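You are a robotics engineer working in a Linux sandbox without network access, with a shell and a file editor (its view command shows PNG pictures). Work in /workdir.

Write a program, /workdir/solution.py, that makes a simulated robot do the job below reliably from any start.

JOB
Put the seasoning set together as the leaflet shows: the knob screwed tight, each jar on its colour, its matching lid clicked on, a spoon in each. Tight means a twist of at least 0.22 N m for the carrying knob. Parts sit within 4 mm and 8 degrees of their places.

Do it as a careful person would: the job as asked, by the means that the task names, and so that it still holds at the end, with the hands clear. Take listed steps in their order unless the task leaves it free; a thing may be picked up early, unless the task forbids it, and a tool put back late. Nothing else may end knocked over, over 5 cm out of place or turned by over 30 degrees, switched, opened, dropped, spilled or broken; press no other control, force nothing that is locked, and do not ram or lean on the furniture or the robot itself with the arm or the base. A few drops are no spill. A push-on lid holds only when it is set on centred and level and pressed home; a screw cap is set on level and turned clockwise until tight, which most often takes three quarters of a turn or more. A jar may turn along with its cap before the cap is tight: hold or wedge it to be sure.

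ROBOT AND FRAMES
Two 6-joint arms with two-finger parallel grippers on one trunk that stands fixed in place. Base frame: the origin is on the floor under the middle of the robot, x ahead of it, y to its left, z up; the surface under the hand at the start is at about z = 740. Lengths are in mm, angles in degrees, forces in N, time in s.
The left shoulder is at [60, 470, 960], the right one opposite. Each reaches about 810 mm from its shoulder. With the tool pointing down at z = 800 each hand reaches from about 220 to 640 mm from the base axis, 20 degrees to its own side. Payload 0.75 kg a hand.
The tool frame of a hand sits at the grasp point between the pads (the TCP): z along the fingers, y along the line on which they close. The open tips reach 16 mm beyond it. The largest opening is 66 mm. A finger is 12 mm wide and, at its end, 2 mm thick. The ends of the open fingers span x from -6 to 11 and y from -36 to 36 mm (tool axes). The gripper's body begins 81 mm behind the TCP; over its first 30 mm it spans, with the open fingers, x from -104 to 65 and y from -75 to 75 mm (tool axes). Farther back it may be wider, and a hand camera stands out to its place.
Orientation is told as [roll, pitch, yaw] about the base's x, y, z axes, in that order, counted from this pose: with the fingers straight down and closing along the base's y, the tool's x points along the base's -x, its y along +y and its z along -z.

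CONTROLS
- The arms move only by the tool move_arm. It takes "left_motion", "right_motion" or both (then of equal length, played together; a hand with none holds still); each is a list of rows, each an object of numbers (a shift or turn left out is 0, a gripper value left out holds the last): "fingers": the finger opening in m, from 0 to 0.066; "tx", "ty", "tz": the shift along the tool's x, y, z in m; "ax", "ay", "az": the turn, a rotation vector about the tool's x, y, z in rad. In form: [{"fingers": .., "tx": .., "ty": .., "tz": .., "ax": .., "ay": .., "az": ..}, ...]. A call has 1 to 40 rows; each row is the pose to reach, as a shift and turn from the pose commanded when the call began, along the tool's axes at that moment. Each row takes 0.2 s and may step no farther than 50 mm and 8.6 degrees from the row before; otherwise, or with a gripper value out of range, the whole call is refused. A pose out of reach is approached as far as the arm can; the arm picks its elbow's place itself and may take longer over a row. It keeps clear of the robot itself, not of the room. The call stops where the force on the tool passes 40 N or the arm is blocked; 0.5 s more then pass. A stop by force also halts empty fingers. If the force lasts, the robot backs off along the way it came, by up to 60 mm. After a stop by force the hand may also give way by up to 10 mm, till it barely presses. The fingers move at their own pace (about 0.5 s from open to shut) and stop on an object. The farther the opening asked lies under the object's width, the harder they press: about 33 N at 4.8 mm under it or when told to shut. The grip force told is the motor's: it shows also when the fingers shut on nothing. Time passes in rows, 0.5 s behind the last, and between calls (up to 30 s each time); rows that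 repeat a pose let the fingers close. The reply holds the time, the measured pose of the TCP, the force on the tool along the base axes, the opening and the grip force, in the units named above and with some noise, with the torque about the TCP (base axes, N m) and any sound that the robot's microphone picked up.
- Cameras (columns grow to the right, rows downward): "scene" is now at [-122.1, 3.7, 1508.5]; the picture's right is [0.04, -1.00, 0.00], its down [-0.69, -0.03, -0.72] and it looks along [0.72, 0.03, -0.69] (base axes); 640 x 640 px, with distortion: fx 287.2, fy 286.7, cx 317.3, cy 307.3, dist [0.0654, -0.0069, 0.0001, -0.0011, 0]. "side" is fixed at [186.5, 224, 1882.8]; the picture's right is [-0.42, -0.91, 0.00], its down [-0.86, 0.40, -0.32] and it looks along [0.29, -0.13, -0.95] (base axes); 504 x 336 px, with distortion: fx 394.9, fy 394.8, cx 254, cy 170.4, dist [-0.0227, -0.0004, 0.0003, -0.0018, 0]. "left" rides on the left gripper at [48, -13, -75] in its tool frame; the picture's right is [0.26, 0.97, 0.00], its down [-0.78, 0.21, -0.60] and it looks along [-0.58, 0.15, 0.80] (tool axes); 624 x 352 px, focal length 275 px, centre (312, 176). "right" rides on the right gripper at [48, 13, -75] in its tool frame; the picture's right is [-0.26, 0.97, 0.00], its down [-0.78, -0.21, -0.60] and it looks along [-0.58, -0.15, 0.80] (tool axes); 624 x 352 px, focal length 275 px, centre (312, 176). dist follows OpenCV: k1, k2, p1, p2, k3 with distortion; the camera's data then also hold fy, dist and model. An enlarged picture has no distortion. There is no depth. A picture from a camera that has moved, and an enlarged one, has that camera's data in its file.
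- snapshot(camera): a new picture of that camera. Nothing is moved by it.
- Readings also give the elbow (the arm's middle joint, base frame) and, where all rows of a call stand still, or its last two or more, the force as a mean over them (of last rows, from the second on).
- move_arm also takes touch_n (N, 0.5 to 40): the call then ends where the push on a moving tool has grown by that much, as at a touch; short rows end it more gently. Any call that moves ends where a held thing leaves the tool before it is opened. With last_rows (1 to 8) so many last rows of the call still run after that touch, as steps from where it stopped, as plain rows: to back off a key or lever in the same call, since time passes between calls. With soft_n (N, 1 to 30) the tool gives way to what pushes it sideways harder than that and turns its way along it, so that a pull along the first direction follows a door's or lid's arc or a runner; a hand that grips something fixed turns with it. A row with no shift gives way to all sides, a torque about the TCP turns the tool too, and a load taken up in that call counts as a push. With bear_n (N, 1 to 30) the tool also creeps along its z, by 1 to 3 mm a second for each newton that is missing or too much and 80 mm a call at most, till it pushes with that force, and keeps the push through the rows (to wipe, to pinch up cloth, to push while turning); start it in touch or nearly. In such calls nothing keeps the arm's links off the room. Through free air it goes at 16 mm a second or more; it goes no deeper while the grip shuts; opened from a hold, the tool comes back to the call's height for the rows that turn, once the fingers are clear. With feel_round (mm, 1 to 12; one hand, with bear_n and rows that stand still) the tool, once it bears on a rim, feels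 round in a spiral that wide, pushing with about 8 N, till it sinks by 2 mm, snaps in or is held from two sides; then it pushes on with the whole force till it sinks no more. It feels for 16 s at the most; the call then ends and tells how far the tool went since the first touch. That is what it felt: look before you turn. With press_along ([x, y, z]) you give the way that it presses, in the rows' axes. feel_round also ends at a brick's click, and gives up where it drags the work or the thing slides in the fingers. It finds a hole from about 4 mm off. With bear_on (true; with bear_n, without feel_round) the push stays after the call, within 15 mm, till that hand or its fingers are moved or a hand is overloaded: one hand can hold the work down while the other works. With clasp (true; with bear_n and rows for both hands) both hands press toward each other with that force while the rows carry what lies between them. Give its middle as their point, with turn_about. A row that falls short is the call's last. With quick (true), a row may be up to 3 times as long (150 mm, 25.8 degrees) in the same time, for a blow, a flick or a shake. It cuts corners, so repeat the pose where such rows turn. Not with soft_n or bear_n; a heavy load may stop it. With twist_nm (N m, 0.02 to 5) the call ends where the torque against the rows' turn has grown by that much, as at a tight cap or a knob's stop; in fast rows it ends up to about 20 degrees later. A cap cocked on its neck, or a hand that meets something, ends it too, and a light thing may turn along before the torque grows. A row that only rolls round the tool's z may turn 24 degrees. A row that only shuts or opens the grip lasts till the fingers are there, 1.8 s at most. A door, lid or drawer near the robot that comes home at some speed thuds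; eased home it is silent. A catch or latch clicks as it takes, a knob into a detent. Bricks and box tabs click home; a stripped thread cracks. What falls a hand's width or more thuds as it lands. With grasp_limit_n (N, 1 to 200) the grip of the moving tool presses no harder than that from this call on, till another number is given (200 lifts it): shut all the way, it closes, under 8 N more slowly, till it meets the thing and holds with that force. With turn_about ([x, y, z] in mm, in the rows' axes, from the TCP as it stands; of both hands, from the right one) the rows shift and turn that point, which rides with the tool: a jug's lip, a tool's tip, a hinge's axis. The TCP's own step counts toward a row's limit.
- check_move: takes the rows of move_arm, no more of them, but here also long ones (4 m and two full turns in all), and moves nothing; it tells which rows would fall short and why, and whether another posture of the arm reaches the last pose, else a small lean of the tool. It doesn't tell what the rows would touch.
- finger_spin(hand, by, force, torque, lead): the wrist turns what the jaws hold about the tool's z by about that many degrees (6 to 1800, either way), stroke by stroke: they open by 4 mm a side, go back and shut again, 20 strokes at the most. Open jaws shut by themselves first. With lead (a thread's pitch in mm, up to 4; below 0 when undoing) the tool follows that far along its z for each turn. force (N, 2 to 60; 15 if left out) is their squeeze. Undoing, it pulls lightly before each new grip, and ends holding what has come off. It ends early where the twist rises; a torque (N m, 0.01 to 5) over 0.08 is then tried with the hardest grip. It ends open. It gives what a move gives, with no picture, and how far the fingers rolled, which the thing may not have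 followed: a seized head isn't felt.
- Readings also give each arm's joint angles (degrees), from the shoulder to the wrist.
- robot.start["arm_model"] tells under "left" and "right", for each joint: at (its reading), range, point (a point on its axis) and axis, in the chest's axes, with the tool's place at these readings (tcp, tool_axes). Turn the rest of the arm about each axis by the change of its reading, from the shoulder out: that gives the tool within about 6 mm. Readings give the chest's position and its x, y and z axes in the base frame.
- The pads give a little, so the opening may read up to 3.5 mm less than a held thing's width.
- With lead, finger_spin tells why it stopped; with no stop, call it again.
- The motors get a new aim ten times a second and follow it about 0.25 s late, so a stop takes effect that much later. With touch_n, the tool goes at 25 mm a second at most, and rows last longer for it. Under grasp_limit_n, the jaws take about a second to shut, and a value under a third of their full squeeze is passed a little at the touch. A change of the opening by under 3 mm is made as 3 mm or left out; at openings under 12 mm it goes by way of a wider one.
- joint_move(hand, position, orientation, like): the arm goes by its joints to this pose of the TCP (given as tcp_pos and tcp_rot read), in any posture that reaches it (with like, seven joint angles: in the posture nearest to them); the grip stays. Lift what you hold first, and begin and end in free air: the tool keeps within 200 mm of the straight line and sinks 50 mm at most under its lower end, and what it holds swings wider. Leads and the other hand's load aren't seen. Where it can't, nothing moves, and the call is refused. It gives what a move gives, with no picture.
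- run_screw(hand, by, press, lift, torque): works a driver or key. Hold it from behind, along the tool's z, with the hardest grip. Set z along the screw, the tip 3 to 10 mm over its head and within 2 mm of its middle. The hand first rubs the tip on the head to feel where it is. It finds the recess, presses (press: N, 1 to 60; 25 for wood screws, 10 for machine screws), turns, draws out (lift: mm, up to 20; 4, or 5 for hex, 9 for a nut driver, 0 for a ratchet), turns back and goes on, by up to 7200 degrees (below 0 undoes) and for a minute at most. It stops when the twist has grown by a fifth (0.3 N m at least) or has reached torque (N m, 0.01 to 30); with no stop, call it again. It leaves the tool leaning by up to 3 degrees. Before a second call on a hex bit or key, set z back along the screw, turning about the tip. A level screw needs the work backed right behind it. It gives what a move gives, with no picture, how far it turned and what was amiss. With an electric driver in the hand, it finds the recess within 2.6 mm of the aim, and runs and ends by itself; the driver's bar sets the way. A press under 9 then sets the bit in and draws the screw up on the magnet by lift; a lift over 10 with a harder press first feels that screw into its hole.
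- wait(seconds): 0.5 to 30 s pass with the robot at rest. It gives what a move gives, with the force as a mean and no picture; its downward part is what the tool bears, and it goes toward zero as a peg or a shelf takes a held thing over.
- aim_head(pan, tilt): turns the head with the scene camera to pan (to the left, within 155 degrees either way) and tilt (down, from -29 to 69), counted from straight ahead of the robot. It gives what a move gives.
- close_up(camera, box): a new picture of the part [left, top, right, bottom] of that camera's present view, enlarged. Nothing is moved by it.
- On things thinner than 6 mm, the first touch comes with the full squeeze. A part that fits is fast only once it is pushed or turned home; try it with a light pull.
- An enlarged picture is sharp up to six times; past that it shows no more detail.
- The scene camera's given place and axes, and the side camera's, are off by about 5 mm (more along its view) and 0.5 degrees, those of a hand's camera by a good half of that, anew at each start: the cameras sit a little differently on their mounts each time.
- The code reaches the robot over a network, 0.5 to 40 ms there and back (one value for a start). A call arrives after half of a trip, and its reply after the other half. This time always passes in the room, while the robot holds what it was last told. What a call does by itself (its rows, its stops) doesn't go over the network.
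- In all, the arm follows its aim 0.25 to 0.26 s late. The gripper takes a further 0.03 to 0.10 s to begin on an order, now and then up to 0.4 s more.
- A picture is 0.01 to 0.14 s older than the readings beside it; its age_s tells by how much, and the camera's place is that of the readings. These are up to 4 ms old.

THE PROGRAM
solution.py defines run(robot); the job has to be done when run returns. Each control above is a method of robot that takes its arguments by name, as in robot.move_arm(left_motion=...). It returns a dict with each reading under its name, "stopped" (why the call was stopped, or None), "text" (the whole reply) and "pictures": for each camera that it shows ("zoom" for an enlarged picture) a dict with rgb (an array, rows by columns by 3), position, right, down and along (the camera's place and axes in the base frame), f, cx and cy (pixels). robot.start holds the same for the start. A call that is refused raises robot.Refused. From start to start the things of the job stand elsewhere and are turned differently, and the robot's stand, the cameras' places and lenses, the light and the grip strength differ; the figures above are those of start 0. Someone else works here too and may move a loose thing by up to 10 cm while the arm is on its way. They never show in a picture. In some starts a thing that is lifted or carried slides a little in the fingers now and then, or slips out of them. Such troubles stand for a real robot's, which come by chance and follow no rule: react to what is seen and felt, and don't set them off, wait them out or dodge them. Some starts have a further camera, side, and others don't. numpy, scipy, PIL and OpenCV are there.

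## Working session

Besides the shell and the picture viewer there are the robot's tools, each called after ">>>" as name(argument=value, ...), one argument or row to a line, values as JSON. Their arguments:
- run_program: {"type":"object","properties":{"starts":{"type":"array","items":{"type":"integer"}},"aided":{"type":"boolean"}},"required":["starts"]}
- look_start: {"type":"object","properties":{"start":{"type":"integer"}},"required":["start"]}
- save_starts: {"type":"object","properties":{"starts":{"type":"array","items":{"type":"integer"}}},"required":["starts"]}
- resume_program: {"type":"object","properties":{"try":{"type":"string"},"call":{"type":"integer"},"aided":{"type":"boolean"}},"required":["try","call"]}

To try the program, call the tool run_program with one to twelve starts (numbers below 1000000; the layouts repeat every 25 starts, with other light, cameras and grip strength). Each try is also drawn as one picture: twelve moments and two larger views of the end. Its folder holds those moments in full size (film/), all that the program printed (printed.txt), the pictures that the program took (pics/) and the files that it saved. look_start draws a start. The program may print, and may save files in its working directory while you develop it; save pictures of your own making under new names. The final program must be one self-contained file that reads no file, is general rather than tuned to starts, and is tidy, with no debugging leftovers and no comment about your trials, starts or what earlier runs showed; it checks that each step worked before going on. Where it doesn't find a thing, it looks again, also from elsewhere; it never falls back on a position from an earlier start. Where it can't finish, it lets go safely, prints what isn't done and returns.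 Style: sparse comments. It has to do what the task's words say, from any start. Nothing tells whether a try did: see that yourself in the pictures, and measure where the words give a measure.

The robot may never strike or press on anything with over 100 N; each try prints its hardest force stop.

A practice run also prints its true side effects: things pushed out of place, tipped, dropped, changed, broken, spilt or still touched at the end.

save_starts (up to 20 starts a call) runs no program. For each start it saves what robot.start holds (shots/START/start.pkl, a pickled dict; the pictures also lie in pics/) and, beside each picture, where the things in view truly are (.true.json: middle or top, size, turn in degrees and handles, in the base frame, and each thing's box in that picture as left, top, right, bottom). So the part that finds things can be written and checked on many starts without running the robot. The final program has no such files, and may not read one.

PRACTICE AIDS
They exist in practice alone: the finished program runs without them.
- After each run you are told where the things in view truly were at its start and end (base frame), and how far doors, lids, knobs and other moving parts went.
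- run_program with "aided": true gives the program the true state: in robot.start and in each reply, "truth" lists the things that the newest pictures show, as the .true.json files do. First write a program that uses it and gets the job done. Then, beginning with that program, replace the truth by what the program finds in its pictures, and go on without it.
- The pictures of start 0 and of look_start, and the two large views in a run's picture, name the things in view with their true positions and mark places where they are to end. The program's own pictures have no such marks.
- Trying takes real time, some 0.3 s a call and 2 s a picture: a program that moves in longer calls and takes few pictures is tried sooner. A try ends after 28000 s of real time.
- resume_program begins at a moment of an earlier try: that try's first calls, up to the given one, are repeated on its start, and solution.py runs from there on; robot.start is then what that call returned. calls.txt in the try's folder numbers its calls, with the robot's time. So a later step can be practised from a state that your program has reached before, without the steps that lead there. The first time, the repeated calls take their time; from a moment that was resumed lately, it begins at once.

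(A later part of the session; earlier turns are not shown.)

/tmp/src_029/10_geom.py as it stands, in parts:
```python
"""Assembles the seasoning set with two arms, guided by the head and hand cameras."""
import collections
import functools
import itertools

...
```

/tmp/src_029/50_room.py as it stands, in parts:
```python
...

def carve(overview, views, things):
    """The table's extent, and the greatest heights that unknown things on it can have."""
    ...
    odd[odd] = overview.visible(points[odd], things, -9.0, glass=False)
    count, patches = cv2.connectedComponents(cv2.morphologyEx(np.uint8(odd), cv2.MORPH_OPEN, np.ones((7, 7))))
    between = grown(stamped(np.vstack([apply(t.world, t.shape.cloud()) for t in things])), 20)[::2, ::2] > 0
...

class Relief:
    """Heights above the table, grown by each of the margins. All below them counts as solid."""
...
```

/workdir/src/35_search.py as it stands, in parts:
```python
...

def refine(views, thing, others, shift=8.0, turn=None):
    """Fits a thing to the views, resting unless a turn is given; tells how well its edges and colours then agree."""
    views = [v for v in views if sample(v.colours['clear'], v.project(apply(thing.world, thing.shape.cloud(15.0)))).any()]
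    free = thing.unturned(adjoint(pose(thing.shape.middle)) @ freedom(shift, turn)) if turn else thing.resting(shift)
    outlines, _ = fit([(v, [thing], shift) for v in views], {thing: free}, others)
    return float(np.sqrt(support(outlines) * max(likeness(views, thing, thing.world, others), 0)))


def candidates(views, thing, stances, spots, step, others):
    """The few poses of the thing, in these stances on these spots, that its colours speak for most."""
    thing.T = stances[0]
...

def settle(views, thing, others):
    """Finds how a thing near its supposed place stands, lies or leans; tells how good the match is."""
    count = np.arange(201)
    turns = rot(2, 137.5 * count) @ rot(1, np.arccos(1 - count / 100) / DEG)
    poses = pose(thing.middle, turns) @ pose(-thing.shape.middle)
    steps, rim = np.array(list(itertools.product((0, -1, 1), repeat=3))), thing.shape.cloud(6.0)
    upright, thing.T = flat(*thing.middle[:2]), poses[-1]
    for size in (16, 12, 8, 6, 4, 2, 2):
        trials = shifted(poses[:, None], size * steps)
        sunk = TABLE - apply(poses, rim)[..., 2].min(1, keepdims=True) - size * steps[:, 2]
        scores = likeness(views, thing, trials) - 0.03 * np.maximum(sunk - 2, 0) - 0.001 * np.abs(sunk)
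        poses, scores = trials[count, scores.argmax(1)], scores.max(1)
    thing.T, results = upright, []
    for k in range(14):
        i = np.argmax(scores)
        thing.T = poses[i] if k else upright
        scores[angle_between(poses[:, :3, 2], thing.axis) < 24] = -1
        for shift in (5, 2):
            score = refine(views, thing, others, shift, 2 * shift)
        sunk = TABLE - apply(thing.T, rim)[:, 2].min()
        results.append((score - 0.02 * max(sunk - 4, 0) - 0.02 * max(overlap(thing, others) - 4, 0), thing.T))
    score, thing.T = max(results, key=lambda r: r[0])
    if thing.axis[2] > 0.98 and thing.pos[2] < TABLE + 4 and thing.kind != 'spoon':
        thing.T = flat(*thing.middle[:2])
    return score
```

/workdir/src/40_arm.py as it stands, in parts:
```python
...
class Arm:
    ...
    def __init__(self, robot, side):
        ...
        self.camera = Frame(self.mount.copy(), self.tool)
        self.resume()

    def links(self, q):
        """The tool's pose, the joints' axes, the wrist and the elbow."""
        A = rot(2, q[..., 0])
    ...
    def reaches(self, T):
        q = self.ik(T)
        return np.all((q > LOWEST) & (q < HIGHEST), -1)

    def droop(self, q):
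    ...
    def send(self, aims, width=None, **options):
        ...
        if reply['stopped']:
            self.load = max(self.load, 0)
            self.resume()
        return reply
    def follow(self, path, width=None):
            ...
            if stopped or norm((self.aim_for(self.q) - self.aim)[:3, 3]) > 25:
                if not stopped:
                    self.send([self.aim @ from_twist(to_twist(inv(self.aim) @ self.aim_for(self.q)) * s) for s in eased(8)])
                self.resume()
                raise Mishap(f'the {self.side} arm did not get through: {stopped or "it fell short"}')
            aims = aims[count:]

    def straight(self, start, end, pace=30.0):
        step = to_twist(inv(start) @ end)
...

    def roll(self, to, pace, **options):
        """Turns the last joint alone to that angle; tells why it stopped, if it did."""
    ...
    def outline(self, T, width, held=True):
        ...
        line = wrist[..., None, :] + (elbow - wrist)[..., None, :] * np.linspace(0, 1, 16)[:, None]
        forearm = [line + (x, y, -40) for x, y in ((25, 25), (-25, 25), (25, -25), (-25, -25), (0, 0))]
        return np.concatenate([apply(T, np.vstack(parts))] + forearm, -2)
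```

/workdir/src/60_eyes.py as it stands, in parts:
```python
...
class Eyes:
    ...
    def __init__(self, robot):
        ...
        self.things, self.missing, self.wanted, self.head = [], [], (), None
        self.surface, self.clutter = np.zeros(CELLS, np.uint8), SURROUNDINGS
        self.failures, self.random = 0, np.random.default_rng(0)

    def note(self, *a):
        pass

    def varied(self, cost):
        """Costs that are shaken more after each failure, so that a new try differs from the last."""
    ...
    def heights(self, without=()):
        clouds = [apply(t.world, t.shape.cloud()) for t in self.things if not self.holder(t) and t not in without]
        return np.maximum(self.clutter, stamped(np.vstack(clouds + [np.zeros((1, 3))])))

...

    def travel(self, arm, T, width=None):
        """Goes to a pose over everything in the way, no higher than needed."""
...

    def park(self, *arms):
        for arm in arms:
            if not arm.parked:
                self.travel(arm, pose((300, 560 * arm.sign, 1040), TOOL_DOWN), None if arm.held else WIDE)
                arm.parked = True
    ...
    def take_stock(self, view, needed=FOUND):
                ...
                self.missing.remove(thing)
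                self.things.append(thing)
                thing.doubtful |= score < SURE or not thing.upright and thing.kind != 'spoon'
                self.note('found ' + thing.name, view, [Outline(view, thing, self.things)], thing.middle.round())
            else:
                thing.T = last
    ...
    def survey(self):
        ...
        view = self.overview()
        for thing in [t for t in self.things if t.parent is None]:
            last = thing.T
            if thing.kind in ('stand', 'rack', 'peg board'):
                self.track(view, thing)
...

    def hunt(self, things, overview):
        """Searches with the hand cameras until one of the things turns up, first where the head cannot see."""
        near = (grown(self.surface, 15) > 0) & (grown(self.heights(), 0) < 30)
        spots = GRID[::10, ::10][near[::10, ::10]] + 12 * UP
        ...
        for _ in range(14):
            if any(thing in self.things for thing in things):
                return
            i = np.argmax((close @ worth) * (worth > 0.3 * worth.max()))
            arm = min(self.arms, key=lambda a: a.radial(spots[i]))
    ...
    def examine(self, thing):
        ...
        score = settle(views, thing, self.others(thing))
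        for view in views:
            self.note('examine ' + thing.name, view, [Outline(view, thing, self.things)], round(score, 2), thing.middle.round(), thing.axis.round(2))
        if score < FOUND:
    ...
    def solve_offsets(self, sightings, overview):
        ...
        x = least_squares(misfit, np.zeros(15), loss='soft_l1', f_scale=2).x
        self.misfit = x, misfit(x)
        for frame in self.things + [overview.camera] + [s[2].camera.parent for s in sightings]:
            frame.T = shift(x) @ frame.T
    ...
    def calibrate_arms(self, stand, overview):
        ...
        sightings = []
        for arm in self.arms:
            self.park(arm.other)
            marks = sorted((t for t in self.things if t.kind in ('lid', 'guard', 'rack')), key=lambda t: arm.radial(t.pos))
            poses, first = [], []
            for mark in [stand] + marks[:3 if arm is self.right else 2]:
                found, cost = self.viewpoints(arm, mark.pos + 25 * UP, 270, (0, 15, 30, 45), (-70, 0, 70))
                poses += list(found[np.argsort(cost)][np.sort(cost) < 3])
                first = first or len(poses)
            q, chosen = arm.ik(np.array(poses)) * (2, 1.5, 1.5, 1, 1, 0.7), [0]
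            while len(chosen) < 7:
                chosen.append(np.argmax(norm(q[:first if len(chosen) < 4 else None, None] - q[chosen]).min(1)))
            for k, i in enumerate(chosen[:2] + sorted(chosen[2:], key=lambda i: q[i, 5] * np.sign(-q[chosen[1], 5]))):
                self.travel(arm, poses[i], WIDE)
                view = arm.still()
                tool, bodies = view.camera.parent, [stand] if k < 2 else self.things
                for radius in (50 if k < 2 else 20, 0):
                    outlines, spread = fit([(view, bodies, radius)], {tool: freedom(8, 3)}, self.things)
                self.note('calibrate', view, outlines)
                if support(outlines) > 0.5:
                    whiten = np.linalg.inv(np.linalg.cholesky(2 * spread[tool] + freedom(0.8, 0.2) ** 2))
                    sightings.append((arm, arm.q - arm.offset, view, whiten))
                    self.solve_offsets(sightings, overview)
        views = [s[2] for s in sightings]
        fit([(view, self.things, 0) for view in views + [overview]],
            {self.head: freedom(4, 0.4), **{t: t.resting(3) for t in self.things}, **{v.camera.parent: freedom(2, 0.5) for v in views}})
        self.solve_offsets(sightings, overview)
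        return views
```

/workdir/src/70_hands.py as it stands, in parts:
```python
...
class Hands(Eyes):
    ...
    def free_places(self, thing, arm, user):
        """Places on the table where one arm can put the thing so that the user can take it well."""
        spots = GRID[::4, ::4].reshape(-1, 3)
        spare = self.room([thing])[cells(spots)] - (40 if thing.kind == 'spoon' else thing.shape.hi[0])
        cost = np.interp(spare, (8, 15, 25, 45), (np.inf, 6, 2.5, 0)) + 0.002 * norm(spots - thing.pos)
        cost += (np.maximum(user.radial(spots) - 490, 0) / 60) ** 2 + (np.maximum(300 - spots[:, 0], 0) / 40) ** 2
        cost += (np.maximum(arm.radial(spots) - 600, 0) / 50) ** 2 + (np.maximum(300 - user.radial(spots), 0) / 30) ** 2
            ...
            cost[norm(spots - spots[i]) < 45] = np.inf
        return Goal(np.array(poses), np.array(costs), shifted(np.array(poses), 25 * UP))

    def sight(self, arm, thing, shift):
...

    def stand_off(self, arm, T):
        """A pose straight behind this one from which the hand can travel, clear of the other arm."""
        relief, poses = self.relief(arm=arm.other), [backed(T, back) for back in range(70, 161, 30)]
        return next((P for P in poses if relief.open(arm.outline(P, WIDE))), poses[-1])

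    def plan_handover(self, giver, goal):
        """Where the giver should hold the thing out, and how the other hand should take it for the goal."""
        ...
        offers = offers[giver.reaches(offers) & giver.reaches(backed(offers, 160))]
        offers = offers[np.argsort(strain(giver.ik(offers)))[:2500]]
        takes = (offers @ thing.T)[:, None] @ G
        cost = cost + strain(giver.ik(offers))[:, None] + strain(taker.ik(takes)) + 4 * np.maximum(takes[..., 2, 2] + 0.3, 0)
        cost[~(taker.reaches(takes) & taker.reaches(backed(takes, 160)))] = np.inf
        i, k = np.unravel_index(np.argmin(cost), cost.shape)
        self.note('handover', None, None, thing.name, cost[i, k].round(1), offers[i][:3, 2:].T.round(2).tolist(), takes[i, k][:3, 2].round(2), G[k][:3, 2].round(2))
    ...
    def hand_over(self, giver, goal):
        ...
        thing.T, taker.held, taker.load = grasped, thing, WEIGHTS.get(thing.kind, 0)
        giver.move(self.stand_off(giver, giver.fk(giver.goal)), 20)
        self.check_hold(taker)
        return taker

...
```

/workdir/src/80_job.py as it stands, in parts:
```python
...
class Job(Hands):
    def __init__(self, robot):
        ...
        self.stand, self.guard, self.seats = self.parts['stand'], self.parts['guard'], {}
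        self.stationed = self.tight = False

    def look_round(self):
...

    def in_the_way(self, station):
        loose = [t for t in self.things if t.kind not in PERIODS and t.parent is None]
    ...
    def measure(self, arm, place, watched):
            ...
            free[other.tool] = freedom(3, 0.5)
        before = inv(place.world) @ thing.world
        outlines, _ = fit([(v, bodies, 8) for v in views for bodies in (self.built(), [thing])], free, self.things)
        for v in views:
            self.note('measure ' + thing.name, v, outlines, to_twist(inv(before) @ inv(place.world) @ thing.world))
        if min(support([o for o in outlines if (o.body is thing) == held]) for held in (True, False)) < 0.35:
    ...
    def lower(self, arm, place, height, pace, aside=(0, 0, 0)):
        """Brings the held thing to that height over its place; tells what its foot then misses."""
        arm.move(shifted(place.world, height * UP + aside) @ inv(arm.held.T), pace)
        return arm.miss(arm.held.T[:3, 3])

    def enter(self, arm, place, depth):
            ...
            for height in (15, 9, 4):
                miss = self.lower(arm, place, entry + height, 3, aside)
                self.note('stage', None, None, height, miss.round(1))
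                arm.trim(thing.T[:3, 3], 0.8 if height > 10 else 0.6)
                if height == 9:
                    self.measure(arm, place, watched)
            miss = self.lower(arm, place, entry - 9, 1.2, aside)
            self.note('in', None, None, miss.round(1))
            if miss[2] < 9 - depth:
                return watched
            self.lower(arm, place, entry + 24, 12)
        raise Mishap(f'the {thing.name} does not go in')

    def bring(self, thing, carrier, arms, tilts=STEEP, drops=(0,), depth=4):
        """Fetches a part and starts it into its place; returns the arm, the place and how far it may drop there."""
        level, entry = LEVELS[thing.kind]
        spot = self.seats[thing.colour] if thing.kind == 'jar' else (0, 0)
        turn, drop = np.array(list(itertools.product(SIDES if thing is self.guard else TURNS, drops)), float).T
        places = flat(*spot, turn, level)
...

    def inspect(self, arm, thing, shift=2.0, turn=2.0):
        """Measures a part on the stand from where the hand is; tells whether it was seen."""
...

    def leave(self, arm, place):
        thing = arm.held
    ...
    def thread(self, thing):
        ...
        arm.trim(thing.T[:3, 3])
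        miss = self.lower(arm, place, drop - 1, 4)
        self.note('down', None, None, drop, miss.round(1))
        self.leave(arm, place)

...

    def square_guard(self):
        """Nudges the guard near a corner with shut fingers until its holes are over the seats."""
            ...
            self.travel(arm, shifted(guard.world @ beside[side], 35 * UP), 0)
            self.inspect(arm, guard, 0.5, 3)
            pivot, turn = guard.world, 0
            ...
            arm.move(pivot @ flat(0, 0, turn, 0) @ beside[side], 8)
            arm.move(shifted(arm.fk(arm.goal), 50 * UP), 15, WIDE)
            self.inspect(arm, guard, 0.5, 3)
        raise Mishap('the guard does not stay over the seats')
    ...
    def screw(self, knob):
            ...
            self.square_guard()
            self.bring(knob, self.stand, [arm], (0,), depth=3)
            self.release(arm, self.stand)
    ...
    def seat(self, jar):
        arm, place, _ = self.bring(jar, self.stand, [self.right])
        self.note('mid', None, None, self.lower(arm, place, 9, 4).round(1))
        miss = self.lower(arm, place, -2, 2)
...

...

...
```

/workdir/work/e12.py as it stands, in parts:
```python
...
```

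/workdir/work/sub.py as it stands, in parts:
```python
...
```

View /workdir/work/t.png

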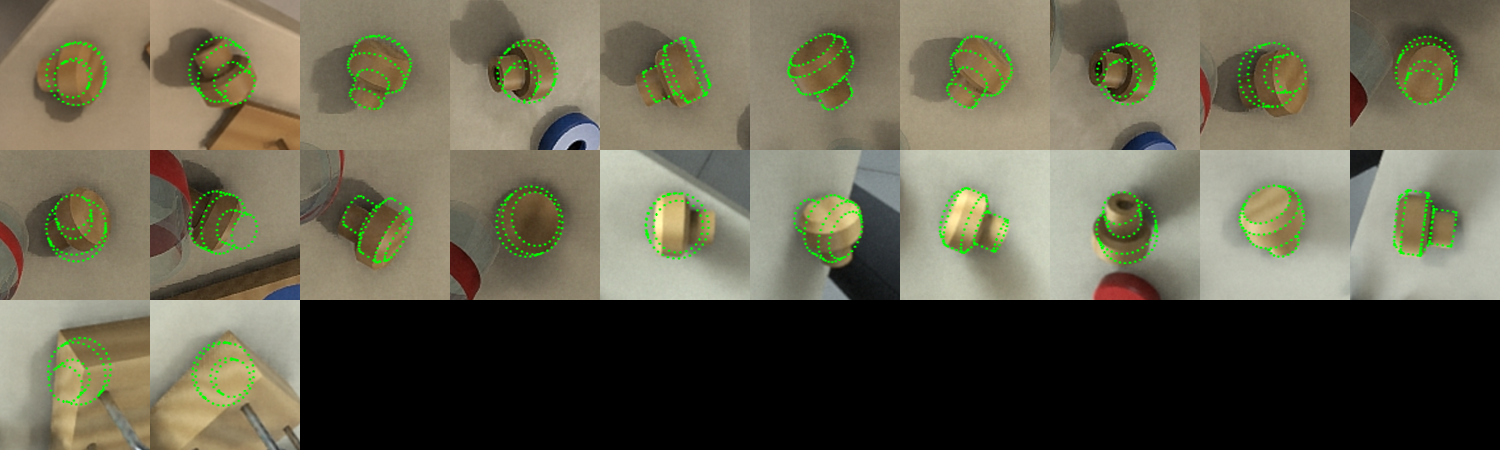

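```bash
cd /workdir && cp -r src /tmp/src_0315 && python3 - <<'E'
import sys; sys.path.insert(0,'/workdir/work')
from sub import *
between('src/35_search.py','def refine(','def candidates(','''def refine(views, thing, others, shift=8.0, turn=None):
    """Fits a thing to the views, resting unless a turn is given; tells how well its edges and colours then agree."""
    views = [v for v in views if sample(v.colours['clear'], v.project(apply(thing.world, thing.shape.cloud(15.0)))).any()]
    free = {v.camera.parent: freedom(2.5, 0.1) for v in views[1:]}
    free[thing] = thing.unturned(adjoint(pose(thing.shape.middle)) @ freedom(shift, turn)) if turn else thing.resting(shift)
    outlines, _ = fit([(v, [thing], shift) for v in views], free, others)
    return float(np.sqrt(support(outlines) * max(likeness(views, thing, thing.world, others), 0)))


''')
between('src/35_search.py','def settle(',None,'''def settle(views, thing, others):
    """Finds how a thing near its supposed place stands, lies or leans; tells how good the match is."""
    stable, k = np.concatenate(thing.stances())[:, :3, :3], np.arange(201)
    turns = np.concatenate([stable, rot(2, 137.5 * k) @ rot(1, np.arccos(1 - k / 100) / DEG)])
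    poses, each = pose(thing.middle, turns) @ pose(-thing.shape.middle), np.arange(len(turns))
    steps, rim = np.array(list(itertools.product((0, -1, 1), repeat=3))), thing.shape.cloud(6.0)
    for size in (16, 12, 8, 6, 4, 2, 2):
        trials, thing.T = shifted(poses[:, None], size * steps), poses[-1]
        sunk = TABLE - apply(poses, rim)[..., 2].min(1, keepdims=True) - size * steps[:, 2]
        scores = likeness(views, thing, trials) - 0.03 * np.maximum(sunk - 2, 0) - 0.001 * np.abs(sunk)
        poses, scores = trials[each, scores.argmax(1)], scores.max(1)
    tool, results = views[1].camera.parent, []
    last, scores[0] = tool.T, 1
    for k in range(30):
        among = (each < len(stable)) == (k < 18)
        i = np.argmax(np.where(among, scores, -2))
        if scores[i] > -1:
            thing.T, tool.T = poses[i], last
            scores[among & (angle_between(turns[:, :, 2], thing.axis) < 22)] = -1
            for shift in (5, 2):
                score = refine(views, thing, others, shift, 2 * shift)
            sunk = TABLE - apply(thing.T, rim)[:, 2].min()
            leaning = np.abs(np.arccos(stable[:, 2, 2]) / DEG - angle_between(thing.axis, UP)).min() > 10
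            score -= 0.02 * max(sunk - 4, 0) + 0.02 * max(overlap(thing, others) - 4, 0) + 0.06 * leaning
            results.append((score, thing.T))
    score, thing.T = max(results, key=lambda r: r[0])
    if thing.axis[2] > 0.98 and thing.pos[2] < TABLE + 4 and thing.kind != 'spoon':
        thing.T = flat(*thing.middle[:2])
    return score


''')
sub('work/fall.py',"Frame(v['cam']),bl))","Frame(pose(),Frame(v['cam'])),bl))")
E
python3 work/fall2.py
```

```text
0 0079 green jar  0.49 d [ 2.  1. -2.] tilt 90 90 2s
0 0127 knob  0.69 d [-2.  2. -0.] tilt 65 64 2s
0 0192 yellow jar  0.51 d [1. 2. 0.] tilt 89 90 2s
0 0251 long spacer  0.73 d [ 2.  1. -4.] tilt 90 90 2s
0 0400 short spacer FALSE 0.2 d [-154. -269.    5.] tilt 151 90 1s
0 0444 short spacer  0.61 d [0. 1. 1.] tilt 91 90 1s
5 0230 knob  0.65 d [2. 8. 1.] tilt 91 90 2s
5 0246 knob  0.67 d [ 1.  8. -2.] tilt 90 90 2s
5 0263 knob  0.67 d [1. 8. 1.] tilt 91 90 2s
5 0310 green jar  0.51 d [ 3.  8. -4.] tilt 90 90 2s
5 0358 knob  0.8 d [ 0.  9. -1.] tilt 63 64 2s
5 0373 knob  0.63 d [ 0.  9. -0.] tilt 63 64 2s
5 0388 knob  0.74 d [-1.  9. -1.] tilt 63 64 2s
5 0410 long spacer  0.63 d [-0. -2.  0.] tilt 0 0 1s
5 0442 long spacer  0.8 d [ 1.  9. -2.] tilt 91 90 2s
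7 0076 knob  0.7 d [9. 1. 1.] tilt 89 90 2s
7 0201 yellow jar  0.48 d [ 8.  1. -4.] tilt 179 180 2s
7 0272 knob  0.65 d [ 8.  1. -2.] tilt 89 90 2s
7 0395 red jar  0.58 d [10. -2. -2.] tilt 89 90 2s
7 0443 green lid  0.69 d [ 9.  1. -2.] tilt 134 133 2s
9 0161 green jar  0.53 d [ 1.  5. -6.] tilt 89 90 2s
9 0210 green jar  0.56 d [-0.  5. -5.] tilt 89 90 2s
9 0233 knob  0.7 d [-2.  5. -1.] tilt 64 64 2s
9 0330 knob FALSE 0.42 d [550. 539. 686.] tilt 69 90 2s
9 0368 long spacer  0.79 d [-1.  4. -3.] tilt 90 90 2s
9 0503 short spacer FALSE 0.25 d [-155. -346.   29.] tilt 100 90 1s
9 0618 red lid  0.83 d [ 1.  5. -2.] tilt 178 180 2s
```

```bash
cd /workdir && python3 - <<'E'
import sys,re; sys.path.insert(0,'/workdir/work')
from sub import *
sub('src/35_search.py',"""    return float(np.sqrt(support(outlines) * max(likeness(views, thing, thing.world, others), 0)))""",
"""    faint = 0.75 if thing.kind == 'jar' else 1
    return float(np.sqrt(support(outlines) * max(likeness(views, thing, thing.world, others), 0) / faint))""")
# arm
sub('src/40_arm.py',"""        q = self.ik(T)
        return np.all((q > LOWEST) & (q < HIGHEST), -1)
""","""        q, wrist = self.ik(T), apply(T, (0, 0, -HAND))
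        clear_of_head = (wrist[..., 0] > 170) | (self.sign * wrist[..., 1] > 300)
        return np.all((q > LOWEST) & (q < HIGHEST), -1) & clear_of_head
""")
sub('src/40_arm.py',"""                if not stopped:
                    self.send([self.aim @ from_twist(to_twist(inv(self.aim) @ self.aim_for(self.q)) * s) for s in eased(8)])
                self.resume()
""","""                self.resume()
                if not stopped:
                    self.sync()
""")
between('src/40_arm.py','    def straight(','    def roll(','''    def straight(self, q, end, pace=30.0):
        """Joint positions that lead the tool from q to a pose in a straight line."""
        start = self.fk(q)
        step = to_twist(inv(start) @ end)
        count = max(norm(step[:3]) / pace, norm(step[3:]) / DEG / (pace / 5))
        path = self.ik(np.array([start @ from_twist(step * s) for s in eased(count)]), 601)
        path[:, 5] = np.clip(q[5] + wrap(path[:, 5] - q[5]), -170, 170)
        return list(path)

    def swing(self, a, b):
        """Joint positions from a to b, each joint at an even pace."""
        poses = self.fk(np.linspace(a, b, 13))
        steps = np.array([to_twist(inv(p) @ r) for p, r in zip(poses, poses[1:])])
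        count = 12 * max(norm(steps[:, :3]).max() / 42, norm(steps[:, 3:]).max() / DEG / 7.5, abs(b[2] - a[2]) / 100)
        return [a + (b - a) * s for s in eased(count * (1 + 3 * self.load))]

    def move(self, T, pace=30.0, width=None):
        self.follow(self.straight(self.goal, T, pace), width)

    def lift(self, by, pace=15.0):
        self.move(shifted(self.fk(self.goal), by * UP), pace)

''')
sub('src/40_arm.py',"""        forearm = [line + (x, y, -40) for x, y in ((25, 25), (-25, 25), (25, -25), (-25, -25), (0, 0))]
        return np.concatenate([apply(T, np.vstack(parts))] + forearm, -2)
""","""        forearm = [line + corner for corner in itertools.product((-25, 25), (-25, 25), (-40, 30))]
        return np.concatenate([apply(T, np.vstack(parts)), line - 40 * UP] + forearm, -2)

    def gap(self, points):
        \"\"\"How near each set of points comes to this arm, up to 40 mm.\"\"\"
        tree = cKDTree(self.outline(self.tool.T, self.width))
        return np.minimum(tree.query(points, distance_upper_bound=40)[0].min(-1), 40)
""")
sub('src/40_arm.py',"            self.load = max(self.load, 0)\n","            self.load = max(self.load, 0)\n")
between('src/60_eyes.py','    def travel(','    def park(','''    def route(self, arm, T, width):
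        """The rise, swing and fall that lead to a pose over everything in the way, no higher than needed."""
        relief, ends = self.relief(), np.array([arm.goal, arm.ik(T, 601)])
        poses, routes = arm.fk(ends), []
        for level in [*np.arange(poses[:, 2, 3].min(), 1100, 15), 1100, 1150]:
            rise, fall = ([q] + (arm.straight(q, pose((*P[:2, 3], level), P[:3, :3])) if level > P[2, 3] + 1 else [])
                          for q, P in zip(ends, poses))
            swing = arm.swing(rise[-1], fall[-1])
            points = arm.outline(arm.fk(np.linspace(rise[-1], fall[-1], 2 * len(swing))), width)
            if relief.open(points).all() or level >= 1100:
                gaps = arm.other.gap(np.concatenate([arm.outline(arm.fk(np.array(rise + fall)), width), points]))
                routes.append((gaps.min() - min(gaps[0], gaps[len(rise)]), gaps.min(), rise[1:], swing, fall[-2::-1]))
                if routes[-1][0] > -3:
                    break
        loss, gap, *parts = max(routes, key=lambda r: r[0])
        if loss < -3 and gap < 15:
            raise Mishap(f'the {arm.other.side} arm is in the way')
        return parts

    def travel(self, arm, T, width=None):
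        rise, swing, fall = self.route(arm, T, max(arm.width, width or 0))
        arm.bias = np.zeros(6)
        if not arm.synced or width is not None and abs(width - arm.width) > 2:
            arm.follow(rise)
            rise = []
        if not arm.synced:
            arm.sync()
        arm.follow(rise + swing + fall, width)
        if norm(arm.miss()) > 11 + 20 * arm.load:
            arm.resume()
            raise Mishap(f'the {arm.side} arm did not arrive')

''')
sub('src/60_eyes.py',"""        for arm in arms:
            if not arm.parked:
                self.travel(""","""        for arm in sorted(arms, key=lambda a: -a.tool.pos[2]):
            if not arm.parked:
                self.travel(""")
sub('src/60_eyes.py',"""    def note(self, *a):
        pass

""","")
sub('src/60_eyes.py',"        self.misfit = x, misfit(x)\n","")
for f in ('70_hands','80_job'):
    p=f'/workdir/src/{f}.py';s=open(p).read()
    s=re.sub(r'arm\.move\(shifted\(arm\.fk\(arm\.goal\), (\d+) \* UP\), 15\)',r'arm.lift(\1)',s);open(p,'w').write(s)
# handover
between('src/70_hands.py','    def stand_off(','    def plan_handover(','''    def stand_off(self, arm, T):
        """A pose straight behind this one from which the hand can travel, clear of the other arm."""
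        poses = np.array([backed(T, back) for back in range(70, 161, 30)])
        return poses[np.argmax(arm.other.gap(arm.outline(poses, WIDE)))]

''')
sub('src/70_hands.py',"""        offers = offers[np.argsort(strain(giver.ik(offers)))[:2500]]
        takes = (offers @ thing.T)[:, None] @ G
        cost = cost + strain(giver.ik(offers))[:, None] + strain(taker.ik(takes)) + 4 * np.maximum(takes[..., 2, 2] + 0.3, 0)
""","""
        def awkward(arm, T):
            return strain(arm.ik(T)) + 12 * np.maximum(arm.sign * T[..., 1, 2] + 0.3, 0)

        offers = offers[np.argsort(awkward(giver, offers))[:2500]]
        takes = (offers @ thing.T)[:, None] @ G
        cost = cost + awkward(giver, offers)[:, None] + awkward(taker, takes) + 4 * np.maximum(takes[..., 2, 2] + 0.3, 0)
""")
sub('src/70_hands.py',"np.unravel_index(np.argmin(cost), cost.shape)","np.unravel_index(np.argmin(self.varied(cost)), cost.shape)")
sub('src/70_hands.py',"""        giver.move(self.stand_off(giver, giver.fk(giver.goal)), 20)
""","""        giver.move(self.stand_off(giver, giver.fk(giver.goal)), 20)
        self.park(giver)
""")
E
grep -n "lift(" src/*; python3 work/det.py 0 1 2 3 4 5 6 7 8 9 10 11 12 13 14
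```

```text
src/40_arm.py:177:    def lift(self, by, pace=15.0):
src/70_hands.py:167:        arm.lift(25)
src/70_hands.py:239:        arm.lift(25)
src/80_job.py:179:        arm.lift(55)
src/80_job.py:268:                arm.lift(40)
0 80 66 68 82 79 79 78 79 68 61 62 66 79 75 64 33!692/59 34!723/99 32!842/57 73 18s
1 77 67 68 84 79 82 79 78 67 64 71 62 81 76 64 46!22/45 34!589/16 32!53/100 68 18s
2 79 61 66 81 81 78 81 81 74 68 67 66 82 78 67 68 63 31!701/150 71 23s
3 81 65 69 78 81 81 81 81 74 61 68 59 73 74 75 70 34!12/3 33!457/101 72 17s
4 80 72 66 85 82 82 79 80 67 65 65 69 82 76 73 31!38/101 27!54/99 27!54/99 70 17s
5 80 76 68 82 78 78 80 80 74 65 65 65 81 78 73 66 25!645/157 25!645/157 75 14s
6 79 49 67 84 82 80 81 81 62 64 16!512/0 63 77 66 67 30!64/101 28!218/102 28!218/102 73 19s
7 78 69 69 84 81 81 79 78 68 68 67 68 77 75 75 69 37!207/99 35!47/105 71 20s
8 79 70 68 85 77 79 78 78 72 63 66 68 75 77 69 59 29!513/105 29!513/105 67 20s
9 76 65 67 85 80 80 79 82 65 68 67 72 82 76 72 36!122/103 25!738/82 25!738/82 67 19s
10 81 64 68 84 81 80 78 79 67 66 71 62 78 74 75 36!65/100 36!299/101 35!263/102 69 17s
11 80 67 66 73 81 83 76 80 66 65 69 72 82 72 71 32!68/101 30!712/60 30!712/60 68 16s
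12 80 69 67 85 79 83 78 81 75 66 68 65 81 76 72 71 38!834/144 34!524/100 40!438/1 17s
13 78 69 68 85 79 80 82 79 70 67 70 68 83 77 74 68 36!70/101 33!744/141 65 19s
14 78 68 67 85 79 79 78 79 69 64 71 64 81 76 72 35!800/158 38!234/41 26!178/102 72 17s
```

```bash
cd /workdir && grep -h "inspect guard" runs/029_start*/log.txt runs/030_start[14]/log.txt | cut -c1-110 | head -40
```

```text
[183] inspect guard 0.78 0.9 0.9 [-0.8  0.5  0.5 -0.1  0.1  0.2]
[186] inspect guard 0.82 0.83 0.83 [ 0.   0.3  0.6 -0.  -0.1  0.5]
[208] inspect guard 0.83 0.88 0.88 [  0.3   0.1   0.4  -0.1   0.1 -13.7]
[240] inspect guard 0.93 0.92 0.92 [-0.  -0.1 -0.3 -0.2 -0.   0.3]
[255] inspect guard 0.89 0.93 0.93 [-0.2 -0.1 -0.1 -0.1 -0.1  0.3]
[270] inspect guard 0.93 0.92 0.92 [-0.6 -0.2 -0.   0.   0.2  0.3]
[284] inspect guard 0.91 0.92 0.92 [ 0.   0.1 -0.  -0.  -0.2  0.2]
[166] inspect guard 0.89 0.69 0.89 [ 0.5 -0.7  1.   0.4 -0.1 12.4]
[152] inspect guard 0.79 0.85 0.85 [-0.   0.4  0.4  0.   0.   0.1]
[202] inspect guard 0.81 0.88 0.0 0.88 [-0.   0.1  0.  -0.1  0.  -0.1]
[206] inspect guard 0.8 0.86 0.0 0.0 0.86 [ 0.7  0.1  0.3  0.  -0.2  1.2]
[208] inspect guard 0.76 0.9 0.0 0.9 [ 0.1 -0.1  0.   0.   0.   0. ]
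[211] inspect guard 0.49 0.38 0.38 [-0.4 -0.8 -0.7 12.7 -2.9  0.7]
[1181] inspect guard 0.44 0.9 [-1.2 -0.1 -2.   0.8 -0.   0. ]
[1185] inspect guard 0.49 0.91 [ -0.1  -0.2  -0.3  -0.   -0.1 -13.6]
[1187] inspect guard 0.6 0.95 [ -0.1  -0.1  -0.3  -0.    0.3 -13.9]
[1189] inspect guard 0.59 0.75 [-0.2 -0.1 -0.2  1.4 -1.  -7.2]
[1191] inspect guard 0.51 0.53 [-0.1 -0.1  0.   2.4  0.1 -2. ]
[1193] inspect guard 0.54 0.63 [-0.1 -0.1  0.   0.9  0.1 -0.3]
[1196] inspect guard 0.22 0.9 [  1.6   0.1   0.4  -4.7   0.5 -13.7]
[1198] inspect guard 0.19 0.89 [-0.7 -0.7 -0.1  0.  -0.5  0.1]
[1202] inspect guard 0.14 0.78 [  0.3   0.   -0.2  -0.2  -0.4 -12.5]
[1204] inspect guard 0.14 0.97 [ -0.2  -0.2  -0.1   0.2   0.7 -13.9]
[1206] inspect guard 0.16 0.8 [-0.2 -0.1 -0.2  1.6 -1.  -7. ]
[1208] inspect guard 0.17 0.53 [-0.1 -0.1  0.   1.8 -0.7 -1.2]
[1210] inspect guard 0.17 0.45 [-0.2 -0.2  0.   1.1  0.5 -0.7]
[1213] inspect guard 0.18 0.87 [  1.3   0.5  -0.1  -4.5   0.8 -13.4]
[1215] inspect guard 0.17 0.88 [-0.6 -0.7  0.2 -0.  -0.2  0.1]
[1219] inspect guard 0.12 0.76 [  0.2   0.1  -0.2  -0.2  -0.6 -12.3]
[1221] inspect guard 0.15 0.97 [ -0.1  -0.1  -0.1   0.3   0.7 -14. ]
[1223] inspect guard 0.15 0.75 [-0.1 -0.1 -0.1  1.7 -1.1 -5.9]
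[1225] inspect guard 0.18 0.74 [-0.1 -0.2  0.   1.9 -0.2 -1.8]
[1227] inspect guard 0.18 0.67 [-0.  -0.   0.   0.8  0.1 -0.1]
[1230] inspect guard 0.25 0.88 [  0.8   0.5  -0.4  -4.7   0.9 -13.9]
[1232] inspect guard 0.14 0.89 [-0.2 -0.9  0.6 -0.  -0.  -0.1]
[1236] inspect guard 0.11 0.85 [  0.    0.   -0.2  -0.1  -0.4 -13.6]
[1238] inspect guard 0.15 0.97 [  0.1  -0.   -0.    0.1   0.3 -14. ]
[1240] inspect guard 0.28 0.72 [-0.1 -0.  -0.1  1.7 -1.  -5.9]
[1242] inspect guard 0.26 0.6 [-0.1 -0.1  0.1  1.8 -0.6 -0.7]
[1244] inspect guard 0.27 0.6 [-0.  -0.   0.   1.   0.5 -0.7]
```

```bash
cd /workdir && python3 - <<'E'
import sys,re; sys.path.insert(0,'/workdir/work')
from sub import *
# room
between('src/50_room.py',"    count, patches = cv2.connectedComponents(cv2.morphologyEx","class Relief",'''    odd = cv2.morphologyEx(np.uint8(odd), cv2.MORPH_OPEN, np.ones((7, 7))) > 0
    levels = np.arange(10, 251, 10)
    above = empty(points[odd][:, None] + levels[:, None] * UP, tables)
    heights = np.zeros(odd.shape, np.float32)
    heights[odd] = np.where(above.any(1), levels[above.argmax(1)], levels[-1])
    return np.kron(surface, np.ones((2, 2), np.uint8)), unexplained(np.kron(heights, np.ones((2, 2), np.float32)), things)


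''')
sub('src/50_room.py',"def carve(",'''def unexplained(clutter, things):
    """The clutter without the patches that lie close round these things."""
    count, patches = cv2.connectedComponents(np.uint8(clutter > 0))
    near = grown(stamped(np.vstack([apply(t.world, t.shape.cloud()) for t in things])), 20) > 0
    return clutter * np.isin(patches, [k for k in range(1, count) if near[patches == k].mean() < 0.85])


def carve(''')
sub('src/60_eyes.py',"np.zeros(CELLS, np.uint8), SURROUNDINGS","np.zeros(CELLS, np.uint8), np.zeros(CELLS, np.float32)")
sub('src/60_eyes.py',"return np.maximum(self.clutter, stamped(np.vstack(clouds + [np.zeros((1, 3))])))","return np.max([SURROUNDINGS, self.clutter, stamped(np.vstack(clouds + [np.zeros((1, 3))]))], 0)")
sub('src/60_eyes.py',"""                self.things.append(thing)
""","""                self.things.append(thing)
                if not thing.doubtful:
                    self.clutter = unexplained(self.clutter, [thing])
""")
sub('src/60_eyes.py',"""    def hunt(self, things, overview):
        \"\"\"Searches with the hand cameras until one of the things turns up, first where the head cannot see.\"\"\"
""","""    def hunt(self, things, overview, enough=any):
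        \"\"\"Searches with the hand cameras until enough of the things turn up, first where the head cannot see.\"\"\"
""")
sub('src/60_eyes.py',"            if any(thing in self.things for thing in things):\n                return\n            i =","            if enough(thing in self.things for thing in things):\n                return\n            i =")
# free places
between('src/70_hands.py',"        spots = GRID[::4, ::4].reshape(-1, 3)\n        spare","        cost += (np.maximum(user.radial",'''        spots, room = GRID[::4, ::4].reshape(-1, 3), self.room(self.group(thing))
        spare = room[cells(spots)] - (40 if thing.kind == 'spoon' else thing.shape.hi[0])
        cost = np.interp(spare, (8, 15, 25, 45), (np.inf, 6, 2.5, 0)) + 0.002 * norm(spots - thing.pos)
''')
sub('src/70_hands.py',"""        return Goal(np.array(poses), np.array(costs), shifted(np.array(poses), 25 * UP))
""","""        poses = np.array(poses)
        spare = room[cells(apply(poses, thing.shape.cloud(10.0)))].min(1)
        return Goal(poses, costs + crowding(spare - 3), shifted(poses, 25 * UP))
""")
J='src/80_job.py'
sub(J,"        self.stationed = self.tight = False\n","        self.gathered = self.stationed = self.tight = False\n")
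sub(J,'''    def in_the_way(''','''    def gather(self):
        """Hunts for the parts that are hidden from the head, and looks closer at doubtful ones."""
        for _ in range(2):
            if self.missing:
                self.hunt(list(self.missing), self.survey(), all)
            unfound = len(self.missing)
            for thing in [t for t in self.things if t.doubtful and t.kind not in PERIODS]:
                with contextlib.suppress(Mishap):
                    self.examine(thing)
            if len(self.missing) == unfound:
                break
        self.gathered = True

    def in_the_way(''')
sub('src/10_geom.py',"import collections\n","import collections\nimport contextlib\n")
sub(J,"""            miss = self.lower(arm, place, entry - 9, 1.2, aside)
            self.note('in', None, None, miss.round(1))
            if miss[2] < 9 - depth:
                return watched
            self.lower(arm, place, entry + 24, 12)
""","""            self.lower(arm, place, entry - 9, 1.2, aside)
            if thing.kind == 'knob':
                arm.follow(arm.ik(arm.fk(arm.goal) @ thing.T @ flat(0, 0, 40 * eased(7), 0) @ inv(thing.T)))
            self.note('in', None, None, arm.miss(thing.T[:3, 3]).round(1))
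            if arm.miss(thing.T[:3, 3])[2] < 9 - depth:
                return
            arm.lift(33, 12)
            self.lower(arm, place, entry + 24, 12)
""")
sub(J,"""                miss = self.lower(arm, place, entry + height, 3, aside)
                self.note('stage', None, None, height, miss.round(1))
""","""                self.lower(arm, place, entry + height, 3, aside)
                self.note('stage', None, None, height, arm.miss(thing.T[:3, 3]).round(1))
""")
sub(J,"""        \"\"\"Brings the held thing to that height over its place; tells what its foot then misses.\"\"\"
        arm.move(shifted(place.world, height * UP + aside) @ inv(arm.held.T), pace)
        return arm.miss(arm.held.T[:3, 3])
""","""        \"\"\"Brings the held thing to that height over its place.\"\"\"
        arm.move(shifted(place.world, height * UP + aside) @ inv(arm.held.T), pace)
""")
sub(J,"""        for v in views:
            self.note('measure '""","""        for v in views:  #!
            self.note('measure '""")
sub(J,"        before = inv(place.world) @ thing.world\n","        before = inv(place.world) @ thing.world  #!\n")
sub(J,"        spot = self.seats[thing.colour] if thing.kind == 'jar' else (0, 0)\n",
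"        spot = rot(2, self.skew() / 2)[:2, :2] @ self.seats[thing.colour] if thing.kind == 'jar' else (0, 0)\n")
between(J,"    def inspect(","    def leave(",'''    def inspect(self, view, thing, shift=2.0, turn=2.0):
        """Measures a part on the stand; tells how well each body then agrees with the picture."""
        last = thing.T  #!
        free = {**self.level_stand(), thing: thing.unturned(freedom(shift, (2, 2, turn)))}
        outlines, _ = fit([(view, self.built(), 6), (view, [thing], 2 * shift)], free, self.things)
        self.note('inspect ' + thing.name, view, outlines, to_twist(inv(last) @ thing.T))
        return {body: support([o for o in outlines if o.body is body]) for body in self.built()}

    def confirm(self, arm, thing, place):
        """Checks that the part sits in its place, from several sides if in doubt. If not, it counts as loose again."""
        for look in range(3):
            thing.T = place
            if look:
                self.look_at(arm, thing)
            seen = self.inspect(arm.view(), thing)[thing] > 0.42
            if seen and norm((thing.T - place)[:3, 3]) < 6.5 and angle_between(thing.T[:3, 2], UP) < 7:
                thing.T = pose(place[:3, 3], rot(2, heading(thing.T[:3, 0])))
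                return
        if seen:
            thing.attach(None)
        else:
            self.lose(thing)
        raise Mishap(f'the {thing.name} is not in its place')

''')
sub(J,"""        miss = self.lower(arm, place, drop - 1, 4)
        self.note('down', None, None, drop, miss.round(1))
""","""        self.lower(arm, place, drop - 1, 4)
        self.note('down', None, None, drop, arm.miss(thing.T[:3, 3]).round(1))
""")
sub(J,'''    def square_guard(self):''','''    def measure_skew(self, arm):
        """Measures how the guard and the stand under it are turned, trying other turns where they look wrong."""
        view, stand, guard = arm.view(), self.stand, self.guard
        for part in (guard, stand):
            last, skew, results = stand.T, heading(guard.T[:3, 0]), []
            for turn in sorted(range(-42, 43, 7), key=abs):
                stand.T = last @ flat(0, 0, -turn * (part is stand), 0)
                guard.T = flat(0, 0, skew + turn, LEVELS['guard'][0])
                results.append((self.inspect(view, guard, 0.5, 3)[part], stand.T, guard.T))
                if results[-1][0] > 0.68:
                    break
            score, stand.T, guard.T = max(results, key=lambda r: r[0])
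            guard.T = flat(0, 0, heading(guard.T[:3, 0]), LEVELS['guard'][0])
            if score < 0.42:
                raise Mishap(f'the {part.name} does not look as it should')

    def square_guard(self):''')
sub(J,"self.inspect(arm, guard, 0.5, 3)","self.measure_skew(arm)",3)
sub(J,"            arm.move(shifted(arm.fk(arm.goal), 50 * UP), 15, WIDE)\n","            arm.lift(50)\n")
sub(J,"self.bring(knob, self.stand, [arm], (0,), depth=3)","self.bring(knob, self.stand, [arm], (0,))")
sub(J,"""        self.note('mid', None, None, self.lower(arm, place, 9, 4).round(1))
        miss = self.lower(arm, place, -2, 2)
        self.note('down', None, None, miss.round(1))
""","""        self.lower(arm, place, 9, 4)
        self.lower(arm, place, -2, 2)
        self.note('down', None, None, arm.miss(jar.T[:3, 3]).round(1))
""")
sub(J,"""        miss = self.lower(arm, place, 0, 3)
        self.note('down', None, None, miss.round(1))
""","""        self.lower(arm, place, 0, 3)
        self.note('down', None, None, arm.miss(spoon.T[:3, 3]).round(1))
""")
sub(J,"""        return ([('finding the parts', self.look_round)] * (not self.seats)
""","""        return ([('finding the stand', self.look_round)] * (not self.seats)
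                + [('finding the parts', self.gather)] * (not self.gathered)
""")
between(J,"        for arm in self.arms:\n            if arm.held and arm.held is not self.stand:",None,'''        for arm in self.arms:
            if arm.held:
                self.park(arm.other)
                goal = self.free_places(arm.held, arm, arm)
                if np.isfinite(goal.costs).any():
                    self.set_down(arm, goal)
        if self.seats:
            self.survey()
        far = self.right.radial(self.stand.pos) > 540 or self.left.radial(self.stand.pos) > 720
        if far and self.parts['long spacer'] not in self.built():
            self.stationed = False

    def assemble(self):
        """Works through the steps, trying each again after mishaps; tells whether all were done."""
        failures, upset = collections.Counter(), False
        while max(failures.values(), default=0) < 7:
            name, step = (self.steps() + [('the last check', self.review)])[0]
            self.failures = failures[name]
            try:
                if upset:
                    self.recover()
                else:
                    step()
                    self.passed(name)  #!
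                    if step == self.review:
                        return True
                upset = False
            except Exception as mishap:
                self.failed(mishap)  #!
                print(f'Trouble with {name}: {mishap}.')
                failures[name] += 1
                upset = True
        return False

    def withdraw(self):
        """Puts down what is still held, and takes the hands away."""
        for _ in range(3):
            with contextlib.suppress(Mishap, self.robot.Refused):
                if any(arm.held for arm in self.arms):
                    self.recover()
                return self.park(*self.arms)


def run(robot):
    job = Job(robot)
    done = job.assemble()
    job.withdraw()
    print('The set is assembled.' if done else f'Not done: {", ".join(n for n, _ in job.steps()) or "the last check"}.')
''')
sub('src/60_eyes.py',"""        for view in views:
            self.note('examine""","""        for view in views:  #!
            self.note('examine""")
sub('src/60_eyes.py',"        for thing in [t for t in self.things if t.parent is None]:\n            last = thing.T\n","        for thing in [t for t in self.things if t.parent is None]:\n            last = thing.T\n")
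open('/workdir/work/build.py','w').write('''import sys,glob,re
s=''.join(open(f).read() for f in sorted(glob.glob('/workdir/src/*.py')))
if len(sys.argv)>1: s+='\\n'+open('/workdir/work/harness.py').read()+'\\n'+open(sys.argv[1]).read()
else: s=''.join(l for l in s.splitlines(True) if not l.rstrip().endswith('#!') and not l.lstrip().startswith('self.note('))
open('/workdir/solution.py','w').write(s.rstrip()+'\\n');compile(s,'solution.py','exec')
''')
open('/workdir/work/e12.py','w').write('''def experiment(robot):
    job=Job(Counted(robot));done=job.assemble();job.withdraw();print('done' if done else [n for n,_ in job.steps()],f'real {time.time()-T0:.0f}')
''')
sub('work/harness.py',"_recover=Job.recover\n","""def failed_(job,m):
    log('** FAILED',repr(m))
    if not isinstance(m,Mishap): print(' <'.join(f'{f.name}:{f.lineno}' for f in traceback.extract_tb(m.__traceback__)[::-1]))
Job.failed=failed_
_recover=Job.recover
""")
sub('work/harness.py',"h=job.heights();cl=job.clutter","h=job.heights();cl=np.maximum(job.clutter,SURROUNDINGS)")
E
python3 work/build.py && python3 -m pyflakes solution.py; grep -n "thing.doubtful\|\.doubtful" src/*; python3 work/build.py work/e12.py
```

```text
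src/20_shapes.py:83:        self.doubtful, self.not_at = False, []
src/60_eyes.py:112:            each.doubtful = True
src/60_eyes.py:125:                if not thing.doubtful:
src/60_eyes.py:127:                thing.doubtful |= score < SURE or not thing.upright and thing.kind != 'spoon'
src/60_eyes.py:206:        last, thing.doubtful = thing.T, False
src/70_hands.py:267:        if thing.doubtful and thing.kind not in PERIODS:
src/80_job.py:48:            for thing in [t for t in self.things if t.doubtful and t.kind not in PERIODS]:
python3.13: No module named pyflakes
```

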